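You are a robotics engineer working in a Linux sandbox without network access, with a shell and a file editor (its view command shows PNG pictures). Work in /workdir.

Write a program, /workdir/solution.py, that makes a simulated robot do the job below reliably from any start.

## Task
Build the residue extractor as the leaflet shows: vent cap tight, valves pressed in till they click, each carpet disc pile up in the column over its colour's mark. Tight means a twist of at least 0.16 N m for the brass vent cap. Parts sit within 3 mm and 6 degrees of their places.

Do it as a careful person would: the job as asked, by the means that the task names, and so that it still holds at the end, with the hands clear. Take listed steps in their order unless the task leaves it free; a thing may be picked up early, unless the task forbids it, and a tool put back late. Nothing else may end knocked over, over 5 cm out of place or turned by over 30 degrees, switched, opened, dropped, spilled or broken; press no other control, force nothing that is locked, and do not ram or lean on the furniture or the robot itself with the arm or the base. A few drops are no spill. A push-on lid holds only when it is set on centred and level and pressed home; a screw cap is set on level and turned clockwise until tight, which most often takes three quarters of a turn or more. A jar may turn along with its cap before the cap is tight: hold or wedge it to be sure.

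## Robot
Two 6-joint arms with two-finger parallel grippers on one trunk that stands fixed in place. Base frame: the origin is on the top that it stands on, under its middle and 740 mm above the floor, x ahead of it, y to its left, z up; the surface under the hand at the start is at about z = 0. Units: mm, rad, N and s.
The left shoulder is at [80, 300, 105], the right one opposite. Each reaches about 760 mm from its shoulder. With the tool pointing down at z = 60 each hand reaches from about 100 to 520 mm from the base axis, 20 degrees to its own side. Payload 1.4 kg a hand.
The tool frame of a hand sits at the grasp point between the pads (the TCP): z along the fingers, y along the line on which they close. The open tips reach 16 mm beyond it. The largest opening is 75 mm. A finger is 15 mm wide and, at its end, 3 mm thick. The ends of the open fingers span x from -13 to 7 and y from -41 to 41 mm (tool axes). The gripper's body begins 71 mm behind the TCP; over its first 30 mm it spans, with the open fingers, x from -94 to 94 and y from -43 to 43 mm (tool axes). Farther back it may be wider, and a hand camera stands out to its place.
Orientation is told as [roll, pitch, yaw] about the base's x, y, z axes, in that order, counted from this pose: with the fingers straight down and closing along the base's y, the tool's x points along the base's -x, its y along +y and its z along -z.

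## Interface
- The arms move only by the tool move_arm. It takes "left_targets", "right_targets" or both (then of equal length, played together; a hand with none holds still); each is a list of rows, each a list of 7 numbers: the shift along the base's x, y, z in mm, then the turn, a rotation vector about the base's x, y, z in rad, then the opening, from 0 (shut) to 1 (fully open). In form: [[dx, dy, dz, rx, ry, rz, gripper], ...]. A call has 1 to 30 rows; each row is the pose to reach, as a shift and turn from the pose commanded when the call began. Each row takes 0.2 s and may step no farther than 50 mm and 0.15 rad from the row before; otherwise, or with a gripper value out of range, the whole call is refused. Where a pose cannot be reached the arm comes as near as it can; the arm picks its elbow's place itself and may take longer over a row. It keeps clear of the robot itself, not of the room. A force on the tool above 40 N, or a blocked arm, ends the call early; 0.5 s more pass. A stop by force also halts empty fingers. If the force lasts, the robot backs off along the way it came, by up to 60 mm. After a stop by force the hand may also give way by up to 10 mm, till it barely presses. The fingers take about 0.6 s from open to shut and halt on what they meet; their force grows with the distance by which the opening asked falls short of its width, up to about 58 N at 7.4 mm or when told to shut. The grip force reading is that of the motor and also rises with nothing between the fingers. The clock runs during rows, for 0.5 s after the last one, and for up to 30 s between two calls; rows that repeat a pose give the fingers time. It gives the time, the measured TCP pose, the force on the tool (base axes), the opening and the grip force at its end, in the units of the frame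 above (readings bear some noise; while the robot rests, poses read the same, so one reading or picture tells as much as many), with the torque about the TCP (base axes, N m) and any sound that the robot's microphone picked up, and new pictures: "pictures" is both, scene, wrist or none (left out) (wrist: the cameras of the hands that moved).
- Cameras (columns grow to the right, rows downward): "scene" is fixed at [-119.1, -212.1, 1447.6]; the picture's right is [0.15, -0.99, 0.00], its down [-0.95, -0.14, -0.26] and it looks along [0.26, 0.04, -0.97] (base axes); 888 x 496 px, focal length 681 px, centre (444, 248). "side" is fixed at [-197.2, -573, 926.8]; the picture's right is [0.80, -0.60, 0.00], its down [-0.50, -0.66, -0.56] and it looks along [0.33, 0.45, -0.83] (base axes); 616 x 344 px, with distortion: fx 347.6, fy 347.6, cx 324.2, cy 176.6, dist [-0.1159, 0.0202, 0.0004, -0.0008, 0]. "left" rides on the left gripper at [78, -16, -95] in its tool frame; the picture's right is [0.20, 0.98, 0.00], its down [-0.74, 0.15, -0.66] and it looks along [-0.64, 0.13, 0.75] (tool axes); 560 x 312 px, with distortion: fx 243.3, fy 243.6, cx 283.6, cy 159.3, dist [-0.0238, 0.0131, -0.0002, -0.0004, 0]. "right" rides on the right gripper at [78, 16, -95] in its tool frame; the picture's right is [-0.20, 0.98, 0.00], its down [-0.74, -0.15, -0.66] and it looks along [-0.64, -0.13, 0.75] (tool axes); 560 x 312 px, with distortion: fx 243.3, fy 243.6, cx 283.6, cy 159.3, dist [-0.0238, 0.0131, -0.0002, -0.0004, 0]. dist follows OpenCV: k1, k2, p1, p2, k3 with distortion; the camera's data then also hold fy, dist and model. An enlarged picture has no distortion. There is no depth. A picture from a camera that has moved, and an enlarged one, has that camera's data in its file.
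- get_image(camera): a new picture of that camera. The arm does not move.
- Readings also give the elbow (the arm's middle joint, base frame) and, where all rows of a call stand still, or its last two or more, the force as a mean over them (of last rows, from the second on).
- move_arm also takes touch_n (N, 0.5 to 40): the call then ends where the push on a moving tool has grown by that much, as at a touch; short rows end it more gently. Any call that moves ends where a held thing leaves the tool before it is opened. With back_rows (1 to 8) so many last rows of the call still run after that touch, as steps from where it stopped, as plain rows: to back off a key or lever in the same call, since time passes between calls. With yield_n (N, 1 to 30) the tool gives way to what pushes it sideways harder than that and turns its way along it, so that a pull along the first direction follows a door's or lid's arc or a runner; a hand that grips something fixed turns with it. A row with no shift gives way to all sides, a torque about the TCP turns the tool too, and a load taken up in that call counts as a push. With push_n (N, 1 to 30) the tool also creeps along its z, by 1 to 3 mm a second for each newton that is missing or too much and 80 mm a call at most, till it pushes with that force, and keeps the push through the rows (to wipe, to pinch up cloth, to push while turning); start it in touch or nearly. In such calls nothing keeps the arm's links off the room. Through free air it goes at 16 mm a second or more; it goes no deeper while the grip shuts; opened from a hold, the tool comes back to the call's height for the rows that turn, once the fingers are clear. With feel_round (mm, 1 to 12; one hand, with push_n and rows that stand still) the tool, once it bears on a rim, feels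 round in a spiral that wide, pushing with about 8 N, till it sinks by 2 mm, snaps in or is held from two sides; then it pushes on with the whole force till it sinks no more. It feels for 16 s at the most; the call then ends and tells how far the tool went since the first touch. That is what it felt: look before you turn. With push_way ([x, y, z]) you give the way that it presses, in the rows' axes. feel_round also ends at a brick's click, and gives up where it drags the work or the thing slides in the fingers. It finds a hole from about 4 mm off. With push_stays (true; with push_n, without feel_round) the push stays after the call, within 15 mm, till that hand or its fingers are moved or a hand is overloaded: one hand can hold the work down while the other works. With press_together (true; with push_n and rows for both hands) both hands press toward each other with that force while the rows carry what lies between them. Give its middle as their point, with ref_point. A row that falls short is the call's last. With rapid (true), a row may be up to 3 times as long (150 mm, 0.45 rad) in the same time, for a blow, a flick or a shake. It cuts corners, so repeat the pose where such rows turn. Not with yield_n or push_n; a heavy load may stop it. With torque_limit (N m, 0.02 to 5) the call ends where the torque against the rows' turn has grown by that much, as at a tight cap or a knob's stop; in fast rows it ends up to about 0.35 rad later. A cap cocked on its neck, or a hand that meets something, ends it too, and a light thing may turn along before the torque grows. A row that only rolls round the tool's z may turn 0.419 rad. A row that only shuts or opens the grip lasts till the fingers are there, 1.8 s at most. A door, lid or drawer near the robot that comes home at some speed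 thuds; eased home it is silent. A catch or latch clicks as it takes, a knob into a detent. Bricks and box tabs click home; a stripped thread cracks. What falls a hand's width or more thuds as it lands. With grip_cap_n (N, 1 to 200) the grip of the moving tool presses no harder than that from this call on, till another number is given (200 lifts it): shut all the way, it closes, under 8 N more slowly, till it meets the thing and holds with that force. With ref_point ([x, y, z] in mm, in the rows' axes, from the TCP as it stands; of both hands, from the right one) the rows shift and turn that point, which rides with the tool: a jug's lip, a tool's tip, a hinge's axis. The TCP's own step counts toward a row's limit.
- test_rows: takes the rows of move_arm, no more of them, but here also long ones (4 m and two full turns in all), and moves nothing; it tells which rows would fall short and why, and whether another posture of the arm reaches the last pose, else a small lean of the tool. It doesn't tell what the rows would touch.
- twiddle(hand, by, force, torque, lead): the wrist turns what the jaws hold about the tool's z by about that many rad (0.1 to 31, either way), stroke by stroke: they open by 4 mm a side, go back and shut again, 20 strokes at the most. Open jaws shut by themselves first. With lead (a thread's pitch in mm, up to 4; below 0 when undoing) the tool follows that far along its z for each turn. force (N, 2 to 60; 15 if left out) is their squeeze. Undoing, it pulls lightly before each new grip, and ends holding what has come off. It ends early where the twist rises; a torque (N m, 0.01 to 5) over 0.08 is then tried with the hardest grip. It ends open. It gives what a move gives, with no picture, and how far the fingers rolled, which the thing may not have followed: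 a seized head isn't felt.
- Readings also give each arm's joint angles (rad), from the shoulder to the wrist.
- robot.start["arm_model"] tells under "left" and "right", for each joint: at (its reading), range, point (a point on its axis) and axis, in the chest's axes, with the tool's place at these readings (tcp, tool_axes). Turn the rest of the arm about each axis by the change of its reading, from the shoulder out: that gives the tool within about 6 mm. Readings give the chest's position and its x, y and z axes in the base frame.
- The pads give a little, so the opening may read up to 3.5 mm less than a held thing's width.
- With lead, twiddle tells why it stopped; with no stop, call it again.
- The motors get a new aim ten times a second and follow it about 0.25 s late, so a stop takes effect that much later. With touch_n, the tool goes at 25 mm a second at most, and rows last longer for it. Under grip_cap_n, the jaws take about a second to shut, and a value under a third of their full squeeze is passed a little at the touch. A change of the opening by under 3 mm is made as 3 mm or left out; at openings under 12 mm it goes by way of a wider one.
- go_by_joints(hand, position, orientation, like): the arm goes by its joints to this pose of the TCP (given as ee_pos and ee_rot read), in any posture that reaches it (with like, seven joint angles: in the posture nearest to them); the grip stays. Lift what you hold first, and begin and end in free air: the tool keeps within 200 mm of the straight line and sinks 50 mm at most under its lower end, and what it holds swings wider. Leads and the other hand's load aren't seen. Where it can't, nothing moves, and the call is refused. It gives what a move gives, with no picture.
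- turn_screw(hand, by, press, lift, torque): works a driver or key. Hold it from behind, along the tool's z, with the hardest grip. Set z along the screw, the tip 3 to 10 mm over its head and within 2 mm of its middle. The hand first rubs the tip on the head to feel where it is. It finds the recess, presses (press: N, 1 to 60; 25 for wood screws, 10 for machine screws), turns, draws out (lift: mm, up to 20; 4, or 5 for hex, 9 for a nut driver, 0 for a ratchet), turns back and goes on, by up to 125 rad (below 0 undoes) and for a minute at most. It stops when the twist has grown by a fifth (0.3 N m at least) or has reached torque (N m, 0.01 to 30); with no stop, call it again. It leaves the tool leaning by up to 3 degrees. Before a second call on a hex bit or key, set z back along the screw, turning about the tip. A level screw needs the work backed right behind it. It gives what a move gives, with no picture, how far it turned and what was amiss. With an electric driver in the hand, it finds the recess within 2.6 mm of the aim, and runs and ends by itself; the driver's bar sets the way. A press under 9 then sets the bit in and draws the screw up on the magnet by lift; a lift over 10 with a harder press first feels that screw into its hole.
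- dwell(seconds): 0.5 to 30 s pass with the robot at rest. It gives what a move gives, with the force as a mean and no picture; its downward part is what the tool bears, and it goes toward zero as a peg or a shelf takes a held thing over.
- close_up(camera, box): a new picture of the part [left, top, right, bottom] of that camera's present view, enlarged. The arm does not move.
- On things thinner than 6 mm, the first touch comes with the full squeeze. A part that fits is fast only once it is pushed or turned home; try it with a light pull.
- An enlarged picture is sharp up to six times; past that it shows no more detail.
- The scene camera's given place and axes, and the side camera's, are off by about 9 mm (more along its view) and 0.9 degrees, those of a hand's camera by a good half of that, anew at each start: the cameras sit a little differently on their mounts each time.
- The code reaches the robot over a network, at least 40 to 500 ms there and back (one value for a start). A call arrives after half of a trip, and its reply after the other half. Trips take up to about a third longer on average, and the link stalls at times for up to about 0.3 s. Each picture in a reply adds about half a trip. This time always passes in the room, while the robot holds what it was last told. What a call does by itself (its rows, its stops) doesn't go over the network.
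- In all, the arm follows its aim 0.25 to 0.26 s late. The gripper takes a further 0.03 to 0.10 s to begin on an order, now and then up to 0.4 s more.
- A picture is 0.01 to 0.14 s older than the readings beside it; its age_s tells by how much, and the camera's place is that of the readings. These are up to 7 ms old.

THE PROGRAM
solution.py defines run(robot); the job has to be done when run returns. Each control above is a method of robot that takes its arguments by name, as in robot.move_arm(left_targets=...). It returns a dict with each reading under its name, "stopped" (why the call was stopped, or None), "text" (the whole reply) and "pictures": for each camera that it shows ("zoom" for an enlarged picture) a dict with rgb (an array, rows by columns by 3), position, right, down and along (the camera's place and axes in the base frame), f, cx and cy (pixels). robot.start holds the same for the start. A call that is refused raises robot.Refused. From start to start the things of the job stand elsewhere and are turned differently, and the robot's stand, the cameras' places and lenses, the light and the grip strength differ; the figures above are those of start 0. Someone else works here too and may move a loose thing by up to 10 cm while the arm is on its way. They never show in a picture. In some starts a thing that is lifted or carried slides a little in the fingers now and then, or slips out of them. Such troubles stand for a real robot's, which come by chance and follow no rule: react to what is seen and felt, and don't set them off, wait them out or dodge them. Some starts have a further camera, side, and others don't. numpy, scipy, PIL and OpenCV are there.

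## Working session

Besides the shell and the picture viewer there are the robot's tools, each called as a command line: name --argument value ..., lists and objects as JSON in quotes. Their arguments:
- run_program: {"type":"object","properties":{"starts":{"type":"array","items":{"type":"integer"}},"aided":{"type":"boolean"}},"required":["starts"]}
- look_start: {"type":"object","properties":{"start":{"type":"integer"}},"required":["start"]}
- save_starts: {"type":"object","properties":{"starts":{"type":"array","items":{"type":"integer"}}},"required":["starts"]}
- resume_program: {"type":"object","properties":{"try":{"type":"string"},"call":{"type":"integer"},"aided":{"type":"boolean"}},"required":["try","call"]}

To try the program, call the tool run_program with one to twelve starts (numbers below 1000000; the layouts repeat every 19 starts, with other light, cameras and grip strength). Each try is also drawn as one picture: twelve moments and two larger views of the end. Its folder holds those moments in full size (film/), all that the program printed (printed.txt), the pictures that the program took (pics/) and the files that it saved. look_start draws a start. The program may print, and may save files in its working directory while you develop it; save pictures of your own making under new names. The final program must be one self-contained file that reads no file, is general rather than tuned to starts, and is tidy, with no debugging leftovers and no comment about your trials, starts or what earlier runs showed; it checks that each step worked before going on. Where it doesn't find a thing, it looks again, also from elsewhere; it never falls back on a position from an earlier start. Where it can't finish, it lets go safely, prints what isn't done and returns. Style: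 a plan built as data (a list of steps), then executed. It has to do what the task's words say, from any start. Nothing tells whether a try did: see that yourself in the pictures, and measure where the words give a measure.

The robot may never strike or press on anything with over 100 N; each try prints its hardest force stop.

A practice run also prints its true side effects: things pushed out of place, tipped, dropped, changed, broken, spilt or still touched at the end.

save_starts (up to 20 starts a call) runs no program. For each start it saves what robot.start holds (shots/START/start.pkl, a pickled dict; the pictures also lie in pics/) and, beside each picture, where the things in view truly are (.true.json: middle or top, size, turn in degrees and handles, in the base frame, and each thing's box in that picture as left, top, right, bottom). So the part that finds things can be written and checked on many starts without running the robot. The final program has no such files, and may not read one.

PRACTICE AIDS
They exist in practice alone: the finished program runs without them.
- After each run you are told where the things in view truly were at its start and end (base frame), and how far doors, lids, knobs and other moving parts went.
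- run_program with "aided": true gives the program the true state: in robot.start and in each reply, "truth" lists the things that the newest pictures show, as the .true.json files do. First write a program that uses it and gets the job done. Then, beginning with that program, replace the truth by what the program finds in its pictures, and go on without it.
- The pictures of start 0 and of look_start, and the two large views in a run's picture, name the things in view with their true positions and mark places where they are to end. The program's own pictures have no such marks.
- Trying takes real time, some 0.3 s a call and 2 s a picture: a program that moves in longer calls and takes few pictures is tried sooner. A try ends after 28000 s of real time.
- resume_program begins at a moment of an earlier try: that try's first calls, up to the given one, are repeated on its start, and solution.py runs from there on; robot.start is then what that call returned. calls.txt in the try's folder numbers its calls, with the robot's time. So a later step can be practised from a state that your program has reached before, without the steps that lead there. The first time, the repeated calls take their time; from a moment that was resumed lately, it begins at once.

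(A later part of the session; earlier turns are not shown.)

```bash
cd /workdir/src; cat p7_hand.py p8_planner.py
```

```text
# ------------------------------------------------------------ driving an arm

WEIGHTS = {"rack": 0.8, "lid": 1.6, "cap": 0.4}


class Trouble(Exception):
    """A step that did not go as it should."""


class Hand:
    """One arm with its gripper and camera.

    The joints stick and trail their aim. So the aim leads each joint by its
    friction band while it moves, and returns to the band's middle at rest.
    """

    BAND = np.array([0.009, 0.018, 0.019, 0.02, 0.019, 0.014])
    RESPONSE = np.array([0.38, 0.55, 0.55, 0.33, 0.33, 0.38])
    STIFFNESS = np.array([80.0, 80.0, 80.0, 10.0, 10.0, 10.0]) * 1000

    def __init__(self, cell, name):
        self.cell, self.name, self.side = cell, name, SIDES[name]
        start = cell.robot.start
        self.wrist = Wrist(cell.filter, self.side, self.read_joints(start))
        self.camera = Node(cell.filter, camera_pose(start["pictures"][name]),
                           [4.5] * 3 + [0.005] * 3, self.wrist, (0, 0, 0))
        self.lens = View(start["pictures"][name], self.camera)
        self.leads = np.array([-self.BAND, self.BAND])
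        self.aim, self.squeeze = None, None
        self.load, self.load_width = None, 0.0
        self.read(start)
        self.grip = self.opening

    def read_joints(self, reply):
        """Joint angles, from their coarse readings sharpened by the tool's pose."""
        a, b, _, c, d, e, f = reply[self.name + "_joint angles"]
        joints = np.array([-self.side * a, b, c, d, -self.side * (e - np.pi / 2), -self.side * f])
        axes = Rotation.from_euler("xyz", reply[self.name + "_ee_rot"]).as_matrix() @ FINGERS_DOWN
        told, pose = frame(reply[self.name + "_ee_pos"], axes), tool_pose(self.side, joints)
        weights = np.repeat([0.006, 1.0], 3)
        slopes = joint_twists(self.side, joints, pose[:3, 3]) * weights[:, None]
        miss = twist_between(pose, told, pose[:3, 3]) * weights
        return joints + np.linalg.solve(slopes.T @ slopes + np.eye(6), slopes.T @ miss)

    def read(self, reply):
        self.wrist.read(self.read_joints(reply))
        self.opening = float(reply[self.name + "_opening"])

    @property
    def pose(self):
        return self.wrist.pose

    @property
    def joints(self):
        return self.wrist.angles

    @property
    def fingers(self):
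        return finger_shape(round(max(self.opening, self.load_width), 1)).solids.moved(self.pose).grown(0.7)

    @property
    def solids(self):
        balls = [link_balls(joint_frames(self.side, self.joints)), carry_balls(self.pose, palm_balls(self.side))]
        return Solids.join([self.fingers, ball_solids(np.vstack(balls))])

    @property
    def load_balls(self):
        return self.load and carry_balls(self.load.local, self.load.shape.balls)

    @property
    def sag(self):
        return self.sag_at(self.joints)

    def sag_at(self, joints):
        if not self.load:
            return np.zeros(6)
        return self.bias(joints, UP * WEIGHTS.get(self.load.kind, 0.1), carry(self.load.local, self.load.middle))

    @property
    def rest_aim(self):
        return self.wrist.joints + self.leads.mean(0) + self.sag

    def take_aim(self):
        """Tells the arm to stay where it is, after which its aim is known."""
        self.aim = self.rest_aim
        pose = tool_pose(self.side, self.aim)
        angles = Rotation.from_matrix(pose[:3, :3] @ FINGERS_DOWN).as_euler("xyz")
        self.cell.call("go_by_joints", hand=self.name, position=pose[:3, 3].tolist(),
                       orientation=angles.tolist())

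    def send(self, aims, **options):
        """Runs through the joint aims, a row each, split where a row is too long."""
        if self.aim is None:
            self.take_aim()
        stops, last = [], tool_pose(self.side, self.aim)
        for start, end in zip([self.aim, *aims], aims):
            for count in itertools.count(1):
                part = [start + (end - start) * (i + 1) / count for i in range(count)]
                poses = [tool_pose(self.side, aim) for aim in part]
                steps = np.array([twist_between(a, b, a[:3, 3]) for a, b in zip([last, *poses], poses)])
                if norm(steps[:, :3], axis=1).max() < 48 and norm(steps[:, 3:], axis=1).max() < 0.145:
                    break
            stops, last = stops + list(zip(part, poses)), poses[-1]
        if self.squeeze:
            options["grip_cap_n"] = self.squeeze
        for first in range(0, len(stops), 30):
            batch, origin = stops[first:first + 30], tool_pose(self.side, self.aim)
            rows = [self.row(origin, pose, self.grip) for _, pose in batch]
            reply = self.cell.call("move_arm", **{self.name + "_targets": rows}, **options)
            self.aim = batch[-1][0]
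            if reply["stopped"]:
                self.aim = self.wrist.joints
                raise Trouble(f"the {self.name} arm was stopped: {reply['stopped']}")
        return reply

    def permits(self, path, opening):
        """Whether the robot, which keeps clear of itself, would let the arm follow some joint angles."""
        if self.aim is None:
            self.take_aim()
        path = [self.wrist.reading_for(joints) for joints in path[:12]]
        aloft = np.r_[path[0][0], 0.0, 1.3, 1.0, 0.0, path[0][5]]
        lead_in = [*np.linspace(self.aim, aloft, 7)[1:], *np.linspace(aloft, path[0], 7)[1:-1]]
        origin = tool_pose(self.side, self.aim)
        rows = [self.row(origin, tool_pose(self.side, joints), opening) for joints in lead_in + path]
        text = self.cell.call("test_rows", **{self.name + "_targets": rows})["text"]
        short = re.search(r"fall short: row ([\d, ]+)", text)
        return not short or int(short[1].split()[-1]) <= len(lead_in)

    @staticmethod
    def row(origin, pose, opening):
        return [*twist_between(origin, pose, origin[:3, 3]).tolist(), min(1.0, opening / FULL_OPENING)]

    def bias(self, joints, force, point=(0, 0, 0)):
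        """The shift of the aim that makes a point in the tool frame push with a force."""
        place = carry(tool_pose(self.side, joints), point)
        return joint_twists(self.side, joints, place)[:3].T @ force / self.STIFFNESS

    def glide(self, path, hold=3, free=True, force=None, point=(0, 0, 0), relax=True):
        """Follows true joint angles and comes to rest at the last of them."""
        path = [self.wrist.reading_for(joints) for joints in path]
        aims, way, last = [], np.zeros(6), self.wrist.joints
        for joints in path:
            moving = np.abs(joints - last) > 0.0008
            way, last = np.where(moving, np.sign(joints - last), way), np.where(moving, joints, last)
            aims.append(joints + self.leads.mean(0) + way * (self.leads[1] - self.leads[0]) / 2)
        aims += [aims[-1]] * (hold - 1) + [path[-1] + self.leads.mean(0)] * relax
        if force is not None:
            aims = [aim + self.bias(aim, force, point) for aim in aims]
        reply = self.send([aim + self.sag_at(aim) for aim in aims])
        if free and np.abs(path[-1] - self.wrist.joints).max() > 0.08:
            self.aim = None
            raise Trouble(f"the {self.name} arm did not get where it was sent")
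        if free and hold >= 3:
            self.learn(way, 0.45 * np.clip(path[-1] - self.wrist.joints, -0.012, 0.012))
        return reply

    def line(self, *targets, step=8.0):
        """Joint angles along straight lines through tool poses."""
        poses = []
        for start, end in zip([self.pose, *targets], targets):
            twists = spaced(np.zeros(6), twist_between(start, end, start[:3, 3]), [step] * 3 + [step / 120] * 3)
            poses += [nudged(start, twist, start[:3, 3]) for twist in twists]
        path = solve_joints(self.side, np.array(poses))
        if joint_room(path).min() < 0:
            raise Trouble(f"the {self.name} arm cannot keep to a straight line")
        return path

    def pulse(self, change):
        """A brief tug that moves stuck joints by a small, bounded amount."""
        way, before = np.sign(change), self.wrist.joints
        tug = np.where(way > 0, self.leads[1], self.leads[0]) + way * 0.003 + change / self.RESPONSE
        self.send([np.where(way != 0, before + self.sag + tug, self.rest_aim), self.rest_aim + change])
        short = (change - (self.wrist.joints - before)) / self.RESPONSE
        self.learn(way, 0.7 * np.clip(short, -0.016, 0.016))

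    def learn(self, way, shift):
        """Shifts the edges of the friction bands that the joints just ran on."""
        self.leads += shift * np.array([way < 0, way > 0]) + 0.4 * shift * np.array([way > 0, way < 0])
        middle, half = self.leads.mean(0), (self.leads[1] - self.leads[0]) / 2
        self.leads = np.clip(middle, -0.04, 0.04) + np.outer([-1, 1], np.clip(half, 0.6 * self.BAND, 1.7 * self.BAND))

    def small_step(self, point, twist, scales):
        """The joint change for a small twist about a point. It moves as few joints as
        will put the tool's turn right, since each one that comes unstuck lands a little off."""
        slopes = scales @ joint_twists(self.side, self.joints, point)
        wanted, best = scales @ twist, (math.inf, None)
        for used in map(np.array, itertools.product((0, 1), repeat=6)):
            part = slopes * used
            change = np.linalg.solve(part.T @ part + np.eye(6) * 100, part.T @ wanted)
            cost = np.sum((part @ change - wanted) ** 2) + np.sum((part * (0.0007 + 0.2 * np.abs(change))) ** 2)
            best = min(best, (cost + 100 * change @ change, change), key=lambda item: item[0])
        if np.abs(slopes @ best[1] - wanted)[3:].max() < 0.9:
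            return best[1]
        change = np.linalg.solve(slopes.T @ slopes + np.eye(6) * 30, slopes.T @ wanted)
        return change / max(1.0, np.abs(change).max() / 0.15)

    def steer(self, miss, scales, tries=7):
        """Nudges the arm till the scaled twist that miss() gives is within one.
        Tells whether it had to move at all."""
        for attempt in range(tries):
            point, twist = miss()
            if np.abs(scales @ twist).max() < 1:
                return attempt > 0
            change = self.small_step(point, twist, scales)
            if np.abs(change).max() > 0.016:
                self.glide([self.joints + change])
            elif change.any():
                self.pulse(change)
        return True

    def set_fingers(self, opening, squeeze=None):
        self.grip, self.squeeze = opening, squeeze or self.squeeze
        if self.aim is None:
            self.take_aim()
        return self.send([self.aim] * 2)
# ---------------------------------------------------------------- planning

class Room:
    """A convex outline on the table, within which there is known to be no wall."""

    def __init__(self):
        self.corners, self.walls = np.zeros((0, 2)), None

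    def widen(self, places, radius=0.0):
        ways = np.array([(math.cos(angle), math.sin(angle)) for angle in np.arange(16) * np.pi / 8])
        rims = np.asarray(places)[:, None, :2] + np.reshape(radius, (-1, 1, 1)) * ways
        hull = ConvexHull(np.vstack([self.corners, *rims]))
        self.corners, self.walls = hull.points[hull.vertices], hull.equations

    def clearance(self, balls):
        return 25.0 - (balls[:, :2] @ self.walls[:, :2].T + self.walls[:, 2] + balls[:, 3:]).max()


class Space:
    """What one arm has to keep clear of, with the other arm as it stands or in given postures."""

    def __init__(self, cell, hand, without=(), ceiling=0.0, postures=()):
        self.hand, self.side, self.ground, self.room = hand, hand.side, ceiling, cell.room
        self.solids = Solids.join([STAND] + [thing.solids for thing in cell.things
                                             if thing not in without and thing is not hand.load])
        other = cell.other(hand)
        self.other = np.vstack([arm_balls(other.side, joints, other.opening) for joints in postures or [other.joints]])

    def gaps(self, joints, opening, load=None, limit=25.0, floor=True):
        """How far the arm is from things, the floor, the robot's body, the other arm and the walls.
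        A load is given as balls in the tool frame."""
        frames = joint_frames(self.side, joints)
        fingers = carry_balls(frames[-1], finger_balls(round(opening)))
        palm, links = carry_balls(frames[-1], palm_balls(self.side)), link_balls(frames)
        groups = [fingers, palm, links[5:]] + ([] if load is None else [carry_balls(frames[-1], load)])
        things, balls = limit, np.vstack(groups)
        for group in groups:
            things = self.solids.clearance(group, things)
        low = balls if floor else palm
        hand = np.vstack([fingers[::3] + [0, 0, 0, 6], palm])
        body = ball_gap(hand, np.vstack([KEEP_OUT, links[:6], self.other[:3]])) + 7
        other = ball_gap(np.vstack([hand, links[4:]]), self.other[3:]) - 22
        return np.minimum(limit, [things, (low[:, 2] - low[:, 3]).min() - self.ground, body, other,
                                  self.room.clearance(balls)])

    def clearance(self, joints, opening, load=None, limit=25.0, floor=True):
        return self.gaps(joints, opening, load, limit, floor).min() if joint_room(joints) > 0 else -math.inf

    def headroom(self, tool, opening, load=None, least=0.0):
        """The height, from the least on, to which the tool should rise straight to be well clear."""
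        best, most = least, -math.inf
        for rise in least + np.arange(0, 101, 10):
            joints = solve_joints(self.side, shifted(tool, UP * rise))
            if joint_room(joints) < 0.05:
                break
            gaps = self.gaps(joints, opening, load, 12.0)
            if gaps[2:].min() < 0.8 and rise > least or gaps[0] < min(most, 0.8) - 1:
                break
            if gaps[:2].min() > most + 1:
                best, most = rise, gaps[:2].min()
        return best

    def route(self, start, goal, opening, load=None):
        """Joint waypoints from start to goal, well clear of everything, or None."""
        if joint_room(goal) < 0:
            return None
        ends = [(tool_pose(self.side, joints)[:3, 3], self.gaps(joints, opening, load)) for joints in (start, goal)]
        tightest = min(0.0, joint_room(start))

        @lru_cache(maxsize=None)
        def is_clear(a, b, margin):
            for joints in spaced(a, b, (0.03, 0.035, 0.04, 0.06, 0.08, 0.15)):
                place = tool_pose(self.side, joints)[:3, 3]
                needs = np.min([gaps - 1.5 + 0.15 * norm(place - end) for end, gaps in ends], axis=0)
                if (joint_room(joints) < tightest
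                        or (self.gaps(joints, opening, load, margin) < np.minimum(needs, margin)).any()):
                    return False
            return True

        def raised(joints):
            yield joints
            for lift in (0.12, 0.25, 0.45, 0.7):
                yield joints - np.eye(6)[1] * lift
                yield np.clip(joints + lift * np.array([0, -1.2, 0.5, 0.2, 0, 0]), JOINT_LOW + 0.1, JOINT_HIGH - 0.1)

        routes = [[start, a, b, goal] for a in raised(start) for b in raised(goal)]
        routes += [[start, a, np.r_[a[0], FOLDED[1:]], np.r_[b[0], FOLDED[1:]], b, goal]
                   for _, a, b, _ in routes]
        routes.sort(key=lambda way: norm(np.diff(way, axis=0) * [1, 1, 1, 0.6, 0.6, 0.4], axis=1).sum())
        for margin in (24.0, 10.0):
            for way in routes:
                legs = [(tuple(a), tuple(b)) for a, b in zip(way, way[1:]) if norm(b - a) > 1e-6]
                if all(is_clear(a, b, margin) for a, b in sorted(legs, key=lambda leg: math.dist(*leg))):
                    return [np.array(b) for _, b in legs]
        return None


FOLDED = np.array([0.0, -0.55, 2.15, 0.9, 0.0, 0.0])
PARKED, PARTS_HEIGHT = 0.6, 75.0


def posture_cost(joints):
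    room = joint_room(joints)
    cost = (8 * np.maximum(0, 0.3 - room) ** 2 + 0.25 * joints[..., 4] ** 2 + 0.06 * joints[..., 5] ** 2
            + 2 * np.maximum(0, 0.9 - joints[..., 2]) ** 2)
    return np.where(room > 0.08, cost, math.inf)


VIEWPOINTS = np.array([
    turn(2, bearing) @ turn(1, math.radians(dip)) @ turn(0, roll) @ frame((-distance, 0, 0))
    @ frame(axes=[[0, 0, 1], [-1, 0, 0], [0, -1, 0]]) @ turn(0, -0.22)
    for bearing in np.arange(0, 6.28, 0.35) for dip in (23, 35, 48, 61, 74, 87)
    for roll in np.arange(0, 6.28, 0.524) for distance in (250, 320, 400, 500)])


def vantages(hand, point):
    """Joint angles from which a hand's camera sees a point past the fingers, its places, and costs."""
    tools = shifted(VIEWPOINTS, point) @ inverse(hand.camera.local)
    joints, sights = solve_joints(hand.side, tools), VIEWPOINTS[:, :3, 3]
    costs = posture_cost(joints) + 0.15 * np.abs(joints - hand.joints).max(1) + norm(sights, axis=1) / 400
    costs[tools[:, 2, 3] < PARTS_HEIGHT + 40] = math.inf
    return joints, point + sights, np.nan_to_num(costs, nan=math.inf, posinf=math.inf)


def from_above(joints, ways):
    """A preference for vantages that look down steeply."""
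    return 4 * np.maximum(0, 0.86 - ways[:, 2])
```

```bash
cd /workdir/src; cat p9_cell.py p10_scout.py
```

```text
# -------------------------------------------------------------- the work cell

LEAST_MERIT = {"vial": 0.33, "base": 0.36, "plate": 0.36, "strip": 0.45}
DOUBT = np.array([4.0, 4.0, 4.0, 0.04, 0.04, 0.04])


class Thing(Node):
    """A part or a fixture on the table, and the directions from which it has been seen."""

    def __init__(self, estimator, kind, pose, sigmas):
        self.kind, self.sights, self.misses, self.pile = kind, [], 0, None
        super().__init__(estimator, pose, sigmas, None, self.shape.middle)

    @property
    def shape(self):
        return SHAPES[self.kind]

    @property
    def solids(self):
        return self.shape.solids.moved(self.pose)

    @property
    def points(self):
        return carry(self.pose, self.shape.balls[:, :3])

    @property
    def small(self):
        return self.kind in RESTING_TILTS

    @property
    def held(self):
        return isinstance(self.parent, Wrist)

    @property
    def confirmed(self):
        """Whether it was put where it is, or has been seen from two sides, once from near by."""
        return bool(self.parent) or any(angle_between(a, b) > 0.3 and min(norm(a), norm(b)) < 560
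                                        for a, b in itertools.combinations(self.sights, 2))


class Cell:
    """The robot, its cameras and what is known of the things around it."""

    def __init__(self, robot):
        self.robot, self.filter, self.room, self.sounds = robot, Filter(), Room(), ""
        self.things = [Thing(self.filter, "foot", frame(arm_root(side) * [1, 1, 0]), [0.6] * 3 + [0.003] * 3)
                       for side in SIDES.values()]
        self.hands = [Hand(self, name) for name in SIDES]
        self.lenses = {hand.name: hand.lens for hand in self.hands}
        self.fixed = [name for name in ("scene", "side") if name in robot.start["pictures"]]
        for name in self.fixed:
            picture = robot.start["pictures"][name]
            self.lenses[name] = View(picture, Node(self.filter, camera_pose(picture), [7, 7, 10] + [0.012] * 3))
        for lens in self.lenses.values():
            lens.camera.white = table_white(lens, self.blockers(lens))
        for hand in self.hands:
            balls = np.vstack([arm_balls(hand.side, hand.joints, hand.opening), np.r_[arm_root(hand.side), 200]])
            self.room.widen(balls, balls[:, 3])

    def other(self, hand):
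        return self.hands[1 - self.hands.index(hand)]

    def all_of(self, *kinds):
        return [thing for thing in self.things if thing.kind in kinds]

    def call(self, name, **arguments):
        try:
            reply = getattr(self.robot, name)(**arguments)
        except self.robot.Refused as refusal:
            raise Trouble(f"{name} was refused: {refusal}") from None
        self.sounds += "".join(line for line in reply["text"].splitlines() if line.startswith("heard"))
        for hand in self.hands:
            if hand.name + "_ee_pos" in reply:
                hand.read(reply)
        return reply

    def picture(self, name, box=None):
        if box is None:
            return View(self.call("get_image", camera=name)["pictures"][name], self.lenses[name].camera)
        reply = self.call("close_up", camera=name, box=[float(edge) for edge in box])
        return View(reply["pictures"]["zoom"], self.lenses[name].camera)

    def zoom(self, name, points, margin=0.0):
        """A picture enlarged to hold the points and a margin (mm) around them."""
        lens = self.lenses[name]
        pixels = np.clip(lens.project(points)[0], 0, lens.size)
        pad = margin * lens.scale(np.mean(points, 0))
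        share = np.clip(((np.ptp(pixels, axis=0) + 2 * pad) / lens.size).max(), 0.18, 1)
        half = lens.size * share / 2
        middle = np.clip((pixels.min(0) + pixels.max(0)) / 2, half, lens.size - half)
        box = np.clip(np.r_[middle - half, middle + half], 0, np.tile(lens.size, 2))
        return self.picture(name, box if share < 0.85 else None)

    def blockers(self, view, but=(), slack=0.0):
        """The solids that may stand between a camera and some things."""
        groups = [STAND.pick(STAND.heights(view.eye[None]).max(0)[:, 0] > 100).grown(slack / 2)]
        groups += [thing.solids.grown(0.3) for thing in self.things if thing not in but]
        for hand in self.hands:
            if hand.camera is view.camera:
                groups += [hand.fingers, ball_solids(link_balls(joint_frames(hand.side, hand.joints))[:9])]
            else:
                groups.append(hand.solids.grown(slack))
        return Solids.join(groups)

    def share_in_sight(self, view, thing):
        """How much of a thing's outline a view has in sight."""
        whole = Trace(view, thing.shape, thing.pose, NOTHING, 2.0, 100, cropped=False)
        seen = view.inside(whole.pixels) & ~self.blockers(view, [thing]).hide(whole.points, view.eye)
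        return seen.sum() / max(len(whole), 20)

    def fit(self, view, thing, doubt=0.0):
        prior = self.filter.relation(thing, view.camera, thing.centre)[1] + np.diag(np.square(doubt * DOUBT))
        return fit_shape(view, thing.shape, thing.pose, prior, self.blockers(view, [thing]))

    def observe(self, view, thing, least=0.0):
        """Fits a thing in a view. A convincing fit goes into the filter, and its merit is returned.
        If a wider search does clearly better, the filter was too sure of itself."""
        near, wide = self.fit(view, thing), self.fit(view, thing, 1.0)
        fit = wide if wide.merit > max(near.merit + 0.07, 0.44) else near
        if fit.merit < max(least, LEAST_MERIT.get(thing.kind, 0.4)) or fit.count < 25 or fit.surprise > 45:
            return 0.0
        if fit is wide:
            self.filter.loosen(thing.slot, np.minimum(thing.sigmas, DOUBT))
            if view.camera.parent:
                view.camera.parent.loosen()
        self.filter.absorb(thing, view.camera, thing.shape, fit)
        thing.sights = thing.sights[-12:] + [view.eye - thing.centre]
        return fit.merit

    def take_bearings(self, view):
        """Corrects a camera by the large things in its view: all at once, then the clearest first."""
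        shares = {thing: self.share_in_sight(view, thing) for thing in self.things
                  if not thing.small and not thing.held}
        order = sorted((thing for thing in shares if shares[thing] > 0.3),
                       key=lambda thing: (thing.kind in ("foot", "strip", "leaflet"), -shares[thing]))
        if len(order) > 1:
            group, anchor = Group(order), order[0]
            prior = self.filter.relation(anchor, view.camera, carry(anchor.pose, group.middle))[1]
            if np.trace(prior[:3, :3]) > 16:
                fit = fit_shape(view, group, anchor.pose, 1.5 * prior, self.blockers(view, order), 5)
                if fit.merit > 0.25 and fit.count > 50:
                    self.filter.absorb(anchor, view.camera, group, fit, 3.0)
        return [thing for thing in order if self.observe(view, thing)]

    def find_fingers(self, hand, view):
        """Corrects the mount of a hand's camera by where it sees the fingers."""
        shape = finger_shape(round(hand.opening, 1))
        prior = self.filter.relation(hand.wrist, hand.camera, carry(hand.pose, shape.middle))[1]
        fit = fit_shape(view, shape, hand.pose, prior, NOTHING)
        if fit.support > 0.6:
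            self.filter.absorb(hand.wrist, hand.camera, shape, fit)

    def travel(self, hand, goal, opening=None, ceiling=0.0):
        """Takes the arm through free air to the given joint angles."""
        width = hand.opening if hand.load else max(hand.opening, opening or 0)
        way = Space(self, hand, ceiling=ceiling).route(hand.joints, goal, width, hand.load_balls)
        if way is None:
            raise Trouble(f"no free path for the {hand.name} arm")
        if opening is not None:
            hand.grip = opening
        path = [hand.joints]
        for joints in way:
            path += list(spaced(path[-1], joints, 0.11))
            path.insert(-1, joints + 0.25 * (path[-2] - joints))
        hand.glide(path[1:] or [goal])

    def parking(self, hand, swivel=PARKED):
        """The folded posture that is turned outward as far as asked, or as the walls allow."""
        for angle in np.arange(swivel, -0.6, -0.1):
            joints = np.r_[hand.side * angle, FOLDED[1:]]
            if self.room.clearance(arm_balls(hand.side, joints, FULL_OPENING)) > 25:
                break
        return joints

    def park(self, hand, swivel=PARKED):
        goal = self.parking(hand, swivel)
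        if np.abs(hand.joints - goal).max() > 0.11:
            self.travel(hand, goal, ceiling=PARTS_HEIGHT)

    def face(self, hand, targets, preference=from_above, postures=()):
        """Takes a hand to where its camera sees most of some points, and tells whether it could."""
        space, point = Space(self, hand, ceiling=PARTS_HEIGHT, postures=postures), targets.mean(0)
        screens = Solids.join([STAND, self.other(hand).solids] + [thing.solids for thing in self.things if not thing.small])
        joints, eyes, costs = vantages(hand, point)
        costs = costs + preference(joints, (eyes - point) / norm(eyes - point, axis=1, keepdims=True))
        found = []
        for index in np.argsort(costs)[:400]:
            if costs[index] == math.inf or len(found) > 2 and costs[index] > sorted(found)[2][0]:
                break
            hidden = screens.hide(targets + unit(eyes[index] - point) * 3, eyes[index]).mean()
            if hidden < 0.7 and space.clearance(joints[index], FULL_OPENING) > 20:
                found.append((costs[index] + 3 * hidden, index))
        for _, index in sorted(found)[:3]:
            if Space(self, hand, ceiling=PARTS_HEIGHT).route(hand.joints, joints[index], FULL_OPENING):
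                self.travel(hand, joints[index], FULL_OPENING, PARTS_HEIGHT)
                return True
        return False
# ----------------------------------------------------------- finding the things

STOCK = {"base": 1, "leaflet": 1, "rack": 1, "lid": 1, "plate": 1, "strip": 1,
         "cap": 1, "valve": 4, "column": 4, "disc": 4, "vial": 4}
SURE_MERIT = 0.48


def around(point):
    """Points over a place, which a camera has to see to look at it."""
    return point + np.array([(0, 0, 25), (14, 0, 10), (-14, 0, 10), (0, 14, 10), (0, -14, 10)])


@dataclass
class Sighting:
    """A resting pose with its sigmas, and the fit that began there (seen: in the camera's frame)."""
    merit: float
    kind: str
    start: np.ndarray
    sigmas: list
    camera: Node
    seen: np.ndarray
    fit: Fit

    @property
    def pose(self):
        return self.camera.pose @ self.seen


class Scout:
    """Searches the table, first with the fixed cameras and then with those of the hands."""

    def __init__(self, cell):
        self.cell, self.leads, self.lost, self.looks = cell, [], [], np.zeros(len(SPOTS))
        self.unsettled = True

    def missing(self, small=None):
        return [kind for kind, count in STOCK.items()
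                if len(self.cell.all_of(kind)) < count and small in (None, kind in RESTING_TILTS)]

    def is_taken(self, shape, pose):
        """Whether a shape at this pose would stand inside something else."""
        balls = carry_balls(pose, shape.balls)
        balls[:, :3] = (balls[:, :3] + carry(pose, shape.middle)) / 2
        return Solids.join([STAND] + [thing.solids for thing in self.cell.things]).clearance(balls) < -1.5

    def footing(self, kind, pose, eye):
        """A resting pose, raised onto any flat thing that lies under it, and its sigmas."""
        shape = SHAPES[kind]
        if kind not in RESTING_TILTS:
            return pose, [5, 5, 0.15, 0.002, 0.002, 0.05]
        centre = carry(pose, shape.middle)
        flats = Solids.join([thing.solids for thing in self.cell.all_of("plate", "strip", "foot")])
        probe = np.array([[*centre[:2], 1.0, 0]])
        if flats.clearance(probe + [0, 0, 3, 0]) < 0:
            pose = shifted(pose, (eye - centre) * SLAB / (eye - centre)[2])
        if flats.clearance(probe) < (14 if abs(pose[2, 2]) > 0.9 else shape.radius):
            return pose, [4, 4, 3.5, 0.22, 0.22, 0.15]
        return pose, [4, 4, 0.25, 0.015, 0.015, 0.1]

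    def sightings(self, view, kinds, spots):
        """What shows of these kinds of things near the spots."""
        blockers, found = self.cell.blockers(view, slack=10.0), []
        pixels, depths = view.project(spots + UP * 15)
        spots = spots[view.inside(pixels, -10) & (depths > 50) & (depths < view.focal / 0.3)]
        clear = spots[~blockers.hide(spots + UP * 24, view.eye)]
        for kind in kinds if len(clear) else ():
            shape, tried = SHAPES[kind], []
            near = busy_spots(view, clear, kind) if kind in RESTING_TILTS else spots
            for pose in likely_poses(view, kind, near) if len(near) else ():
                pose, sigmas = self.footing(kind, pose, view.eye)
                if (len(tried) >= 12 or any(np.abs(carry(pose - past, np.eye(3) * 20)).max() < 4 for past in tried)
                        or self.is_taken(shape, pose) or not has_its_colours(view, shape, pose, blockers)):
                    continue
                tried.append(pose)
                prior = np.diag(np.square(np.add(sigmas, [0, 0, 0.04 * shape.radius, 0.01, 0.01, 0])))
                fit = fit_shape(view, shape, pose, prior, blockers, 1 if kind in RESTING_TILTS else 3)
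                whole = Trace(view, shape, fit.pose, NOTHING, cropped=False)
                merit = fit.merit * min(1.0, 0.3 + fit.count / max(len(whole), 40))
                if merit > 0.33 and has_its_colours(view, shape, fit.pose, blockers):
                    seen = inverse(view.camera.pose) @ fit.pose
                    found.append(Sighting(merit, kind, pose, sigmas, view.camera, seen, fit))
        return found

    def adopt(self, sightings, least=SURE_MERIT):
        """Takes the best sightings for what is missing, and keeps the weaker ones as leads."""
        cell, adopted = self.cell, []
        for sighting in sorted(sightings, key=lambda s: (s.kind in ("strip", "vial"), -s.merit)):
            kind, shape = sighting.kind, SHAPES[sighting.kind]
            if self.is_taken(shape, sighting.pose) or self.is_taken(shape, sighting.start):
                continue
            if sighting.merit < least or kind not in self.missing():
                self.leads.append((sighting.merit, kind, carry(sighting.pose, shape.middle)))
                continue
            sigmas = [30, 30, *sighting.sigmas[2:]]
            thing = next((thing for thing in self.lost if thing.kind == kind), None)
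            if thing:
                self.lost.remove(thing)
                thing.put(sighting.start, sigmas)
            else:
                thing = Thing(cell.filter, kind, sighting.start, sigmas)
            fit = replace(sighting.fit, twist=twist_between(thing.pose, sighting.pose, thing.centre))
            cell.filter.absorb(thing, sighting.camera, shape, fit)
            thing.sights = [sighting.camera.pose[:3, 3] - thing.centre]
            cell.things.append(thing)
            adopted.append(thing)
        return adopted

    def forget(self, thing):
        """Gives up where a thing was thought to be; the search for it begins there."""
        self.cell.things.remove(thing)
        self.lost.append(thing)
        thing.misses, thing.pile, self.unsettled = 0, None, True
        self.looks[norm(SPOTS[:, :2] - thing.centre[:2], axis=1) < 130] = 0

    def doubt(self, point, reach):
        """Marks the loose things around a mishap for another look."""
        self.unsettled = True
        for thing in self.cell.all_of(*HOLDS):
            if not thing.parent and norm(thing.points[:, :2] - point[:2], axis=1).min() < reach:
                thing.sights = thing.sights[-1:]

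    def overview(self, view):
        """Looks for the large things in a view, and for how far the bare table goes."""
        cell = self.cell
        cell.take_bearings(view)
        self.adopt(self.sightings(view, self.missing(small=False), SPOTS), 0.42)
        if np.trace(cell.filter.relation(cell.things[0], view.camera, view.eye)[1][3:, 3:]) < 0.025 ** 2:
            cell.room.widen(bare_table(view, cell.blockers(view, slack=15.0)))

    def sweep(self, name, wanted=True):
        """Searches the wanted spots that a camera has in sight, tile by tile."""
        cell, view = self.cell, self.cell.picture(name)
        self.overview(view)
        kinds, found = self.missing(small=True), []
        pixels, depths = view.project(SPOTS + UP * 20)
        todo = np.flatnonzero(wanted & view.inside(pixels, 8) & (depths > 60) & (depths < view.focal / 0.3))
        todo = todo[~cell.blockers(view, slack=20.0).hide(SPOTS[todo] + UP * 24, view.eye)]
        while kinds and len(todo):
            first = todo[np.argmin(pixels[todo] @ [0.3, 1])]
            scale = view.focal / depths[first]
            tile = view.size / np.clip(1.5 / scale, 1, 5)
            margin = min(36 * scale, tile[1] / 4)
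            band = todo[np.abs(pixels[todo, 1] - pixels[first, 1] - tile[1] / 2 + margin) <= tile[1] / 2 - margin + 1]
            corner = np.array([max(pixels[band, 0].min(), pixels[first, 0] - tile[0] + 2 * margin), pixels[first, 1]])
            corner = np.clip(corner - margin, 0, view.size - tile)
            inner = (np.clip(np.abs(pixels[todo] - corner - tile / 2) - tile / 2 + margin - 1, 0, None) == 0)
            inner |= np.abs(pixels[todo] - view.size / 2) > view.size / 2 - margin
            done = (inner & (np.abs(pixels[todo] - corner - tile / 2) < tile / 2)).all(1) | (todo == first)
            found += self.sightings(cell.picture(name, np.r_[corner, corner + tile]), kinds, SPOTS[todo[done]])
            self.looks[todo[done]] += 1
            todo = todo[~done]
        self.adopt(found)

    def confirm(self, name, thing, least=0.42):
        """Checks a thing in an enlarged picture; if it isn't there, searches the place afresh."""
        cell = self.cell
        view = cell.zoom(name, thing.points, 14)
        seen = cell.observe(view, thing, least if thing.kind in HOLDS else 0.0)
        if seen and (not thing.small or has_its_colours(view, thing.shape, thing.pose, cell.blockers(view, [thing]))):
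            self.note_pile(view, thing)
            return
        thing.misses += 1
        if thing.kind in HOLDS or thing.misses > 1:
            self.forget(thing)
            if thing.small:
                self.examine(name, thing.centre)
            else:
                self.overview(cell.picture(name))

    def examine(self, name, point, reach=35.0):
        """Takes a close look at one place for any small part that is missing."""
        view = self.cell.zoom(name, np.array([point * [1, 1, 0], point * [1, 1, 0] + UP * 50]), reach)
        spots = SPOTS[norm(SPOTS[:, :2] - point[:2], axis=1) < reach]
        for thing in self.adopt(self.sightings(view, self.missing(small=True), spots), 0.42):
            self.note_pile(view, thing)
        self.leads = [lead for lead in self.leads if norm(lead[2][:2] - point[:2]) > 25]

    def note_pile(self, view, thing):
        if thing.kind == "disc":
            top, flank, _ = patch_colours(view, thing.shape, thing.pose, self.cell.blockers(view, [thing]))
            thing.pile = next((pile for pile in (top, thing.pile, flank) if pile is not None), None)

    def inspect(self, hand):
        """Checks whatever is still in doubt and lies in good sight of a hand's camera."""
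        cell, view = self.cell, self.cell.picture(hand.name)
        cell.find_fingers(hand, view)
        if not cell.take_bearings(view):
            return
        for thing in sorted(cell.things, key=lambda thing: norm(thing.centre - view.eye)):
            sight = view.eye - thing.centre
            news = all(angle_between(sight, past) > 0.3 or norm(past) > 560 for past in thing.sights)
            if (news and not thing.confirmed and thing.kind != "foot" and norm(sight) < min(520, 1.8 * sight[2])
                    and cell.share_in_sight(view, thing) > 0.85):
                self.confirm(hand.name, thing)

    def recheck(self, hand, thing):
        """Looks whether a part that a hand hovers over, and its neighbours, are still in place."""
        cell, view, place = self.cell, self.cell.picture(hand.name), thing.centre
        seen = cell.take_bearings(view)
        self.confirm(hand.name, thing, SURE_MERIT)
        for other in cell.all_of(*HOLDS):
            if (other not in (thing, *seen) and not other.parent and norm(other.centre - place) < 170
                    and cell.share_in_sight(view, other) > 0.9 and not cell.observe(view, other)):
                self.confirm(hand.name, other)
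        if thing not in cell.things:
            self.sweep(hand.name, norm(SPOTS - place, axis=1) < 130)

    def read_marks(self):
        """The names of the colours that are marked on the base, station by station."""
        cell, sights = self.cell, []
        for _ in range(4):
            base = cell.all_of("base")[0]
            marks = carry(base.pose, [(x, -53, DECK) for x in STATIONS])
            hand = self.visit(marks.mean(0), sights)
            view = cell.zoom(hand.name if hand else "scene", marks, 30)
            cell.observe(view, base)
            colours = patch_colours(view, base.shape, base.pose, cell.blockers(view, [base]))[:4]
            names = name_piles(colours)
            if sum(colour is not None and tint_of(colour) == name for colour, name in zip(colours, names)) >= 3:
                return names
            sights.append(view.eye - marks.mean(0))
        raise Trouble("the colour marks could not be read")

    def visit(self, point, sights=()):
        """Brings the nearer hand that can see a point from a new side to it, and returns that hand."""
        def preference(joints, ways):
            return from_above(joints, ways) + sum(3.0 * (ways @ unit(sight) > 0.92) for sight in sights)

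        for hand in sorted(self.cell.hands, key=lambda hand: norm(arm_root(hand.side) - point)):
            self.cell.park(self.cell.other(hand))
            if self.cell.face(hand, around(point), preference):
                self.inspect(hand)
                return hand
        return None

    def survey(self):
        """Finds all the things, and calibrates the arms and cameras by looking at them."""
        cell = self.cell
        for name in cell.fixed:
            self.overview(cell.lenses[name])
        for swivels in ((0.9, 1.3), (-0.3, -0.25)):
            if self.missing():
                for hand, swivel in zip(cell.hands, swivels):
                    cell.park(hand, swivel)
                self.sweep("scene", self.looks == 0)
        for hand, swivel in itertools.product(cell.hands, (0, -0.7, 0.3)):
            if {"base", "leaflet"} & set(self.missing()):
                cell.park(cell.other(hand))
                cell.travel(hand, np.array([hand.side * swivel, -0.55, 1.75, 1.45, 0, 0]), ceiling=PARTS_HEIGHT)
                self.overview(cell.picture(hand.name))
        if "base" in self.missing():
            raise Trouble("the extractor's base was not found")
        middle = cell.all_of("base")[0].centre
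        for hand in cell.hands:
            cell.park(cell.other(hand))
            for roll in (0.0, -0.9, 0.9):
                if cell.face(hand, around(middle),
                             lambda joints, ways: from_above(joints, ways) + np.abs(joints[:, 5] - roll)):
                    self.inspect(hand)
            cell.find_fingers(hand, cell.zoom(hand.name, carry(hand.pose, [[0, 45, 15], [0, -45, 15], [0, 0, -20]])))
        self.complete()

    def complete(self, visits=20):
        """Goes on looking till every part is found and confirmed."""
        cell, visited = self.cell, []
        for _ in range(visits):
            wanted = set(self.missing()) & {"base", *HOLDS}
            places = [(thing.centre, thing.sights) for thing in cell.all_of(*HOLDS) if not thing.confirmed]
            places += [(point, ()) for _, kind, point in sorted(self.leads, key=lambda lead: -lead[0])
                       if kind in wanted][:1]
            places = [place for place in places if sum(norm(place[0] - past) < 30 for past in visited) < 2]
            if not places and not wanted:
                break
            point, sights = places[0] if places else (self.least_searched(), ())
            visited.append(point)
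            hand = self.visit(point, sights)
            for _, kind, lead in self.leads if hand else ():
                if kind in self.missing(small=True) and norm(lead - point) < 60:
                    self.examine(hand.name, lead)
                    break
            if hand and set(self.missing()) & {"base", *HOLDS}:
                self.sweep(hand.name, norm(SPOTS - point, axis=1) < 260)
            self.leads = [lead for lead in self.leads if norm(lead[2] - point) > 30]
            self.looks[norm(SPOTS - point, axis=1) < 100] += 1
        self.unsettled = False

    def least_searched(self):
        """The place among the known things around which the least has been searched."""
        known = np.array([thing.centre for thing in self.cell.all_of("base", *HOLDS) + self.lost])
        apart = norm(SPOTS[:, None, :2] - known[:, :2], axis=2).min(1)
        free = Solids.join([STAND] + [thing.solids for thing in self.cell.all_of("base", "leaflet")])
        worth = 0.15 ** self.looks * np.exp(-(apart / 170) ** 2) * (free.heights(SPOTS + UP * 5).max(0).min(0) > 5)
        near = norm(SPOTS[::3, None] - SPOTS, axis=2) < 70
        return SPOTS[::3][np.argmax(worth[::3] * (near @ worth))] + UP * 15
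```

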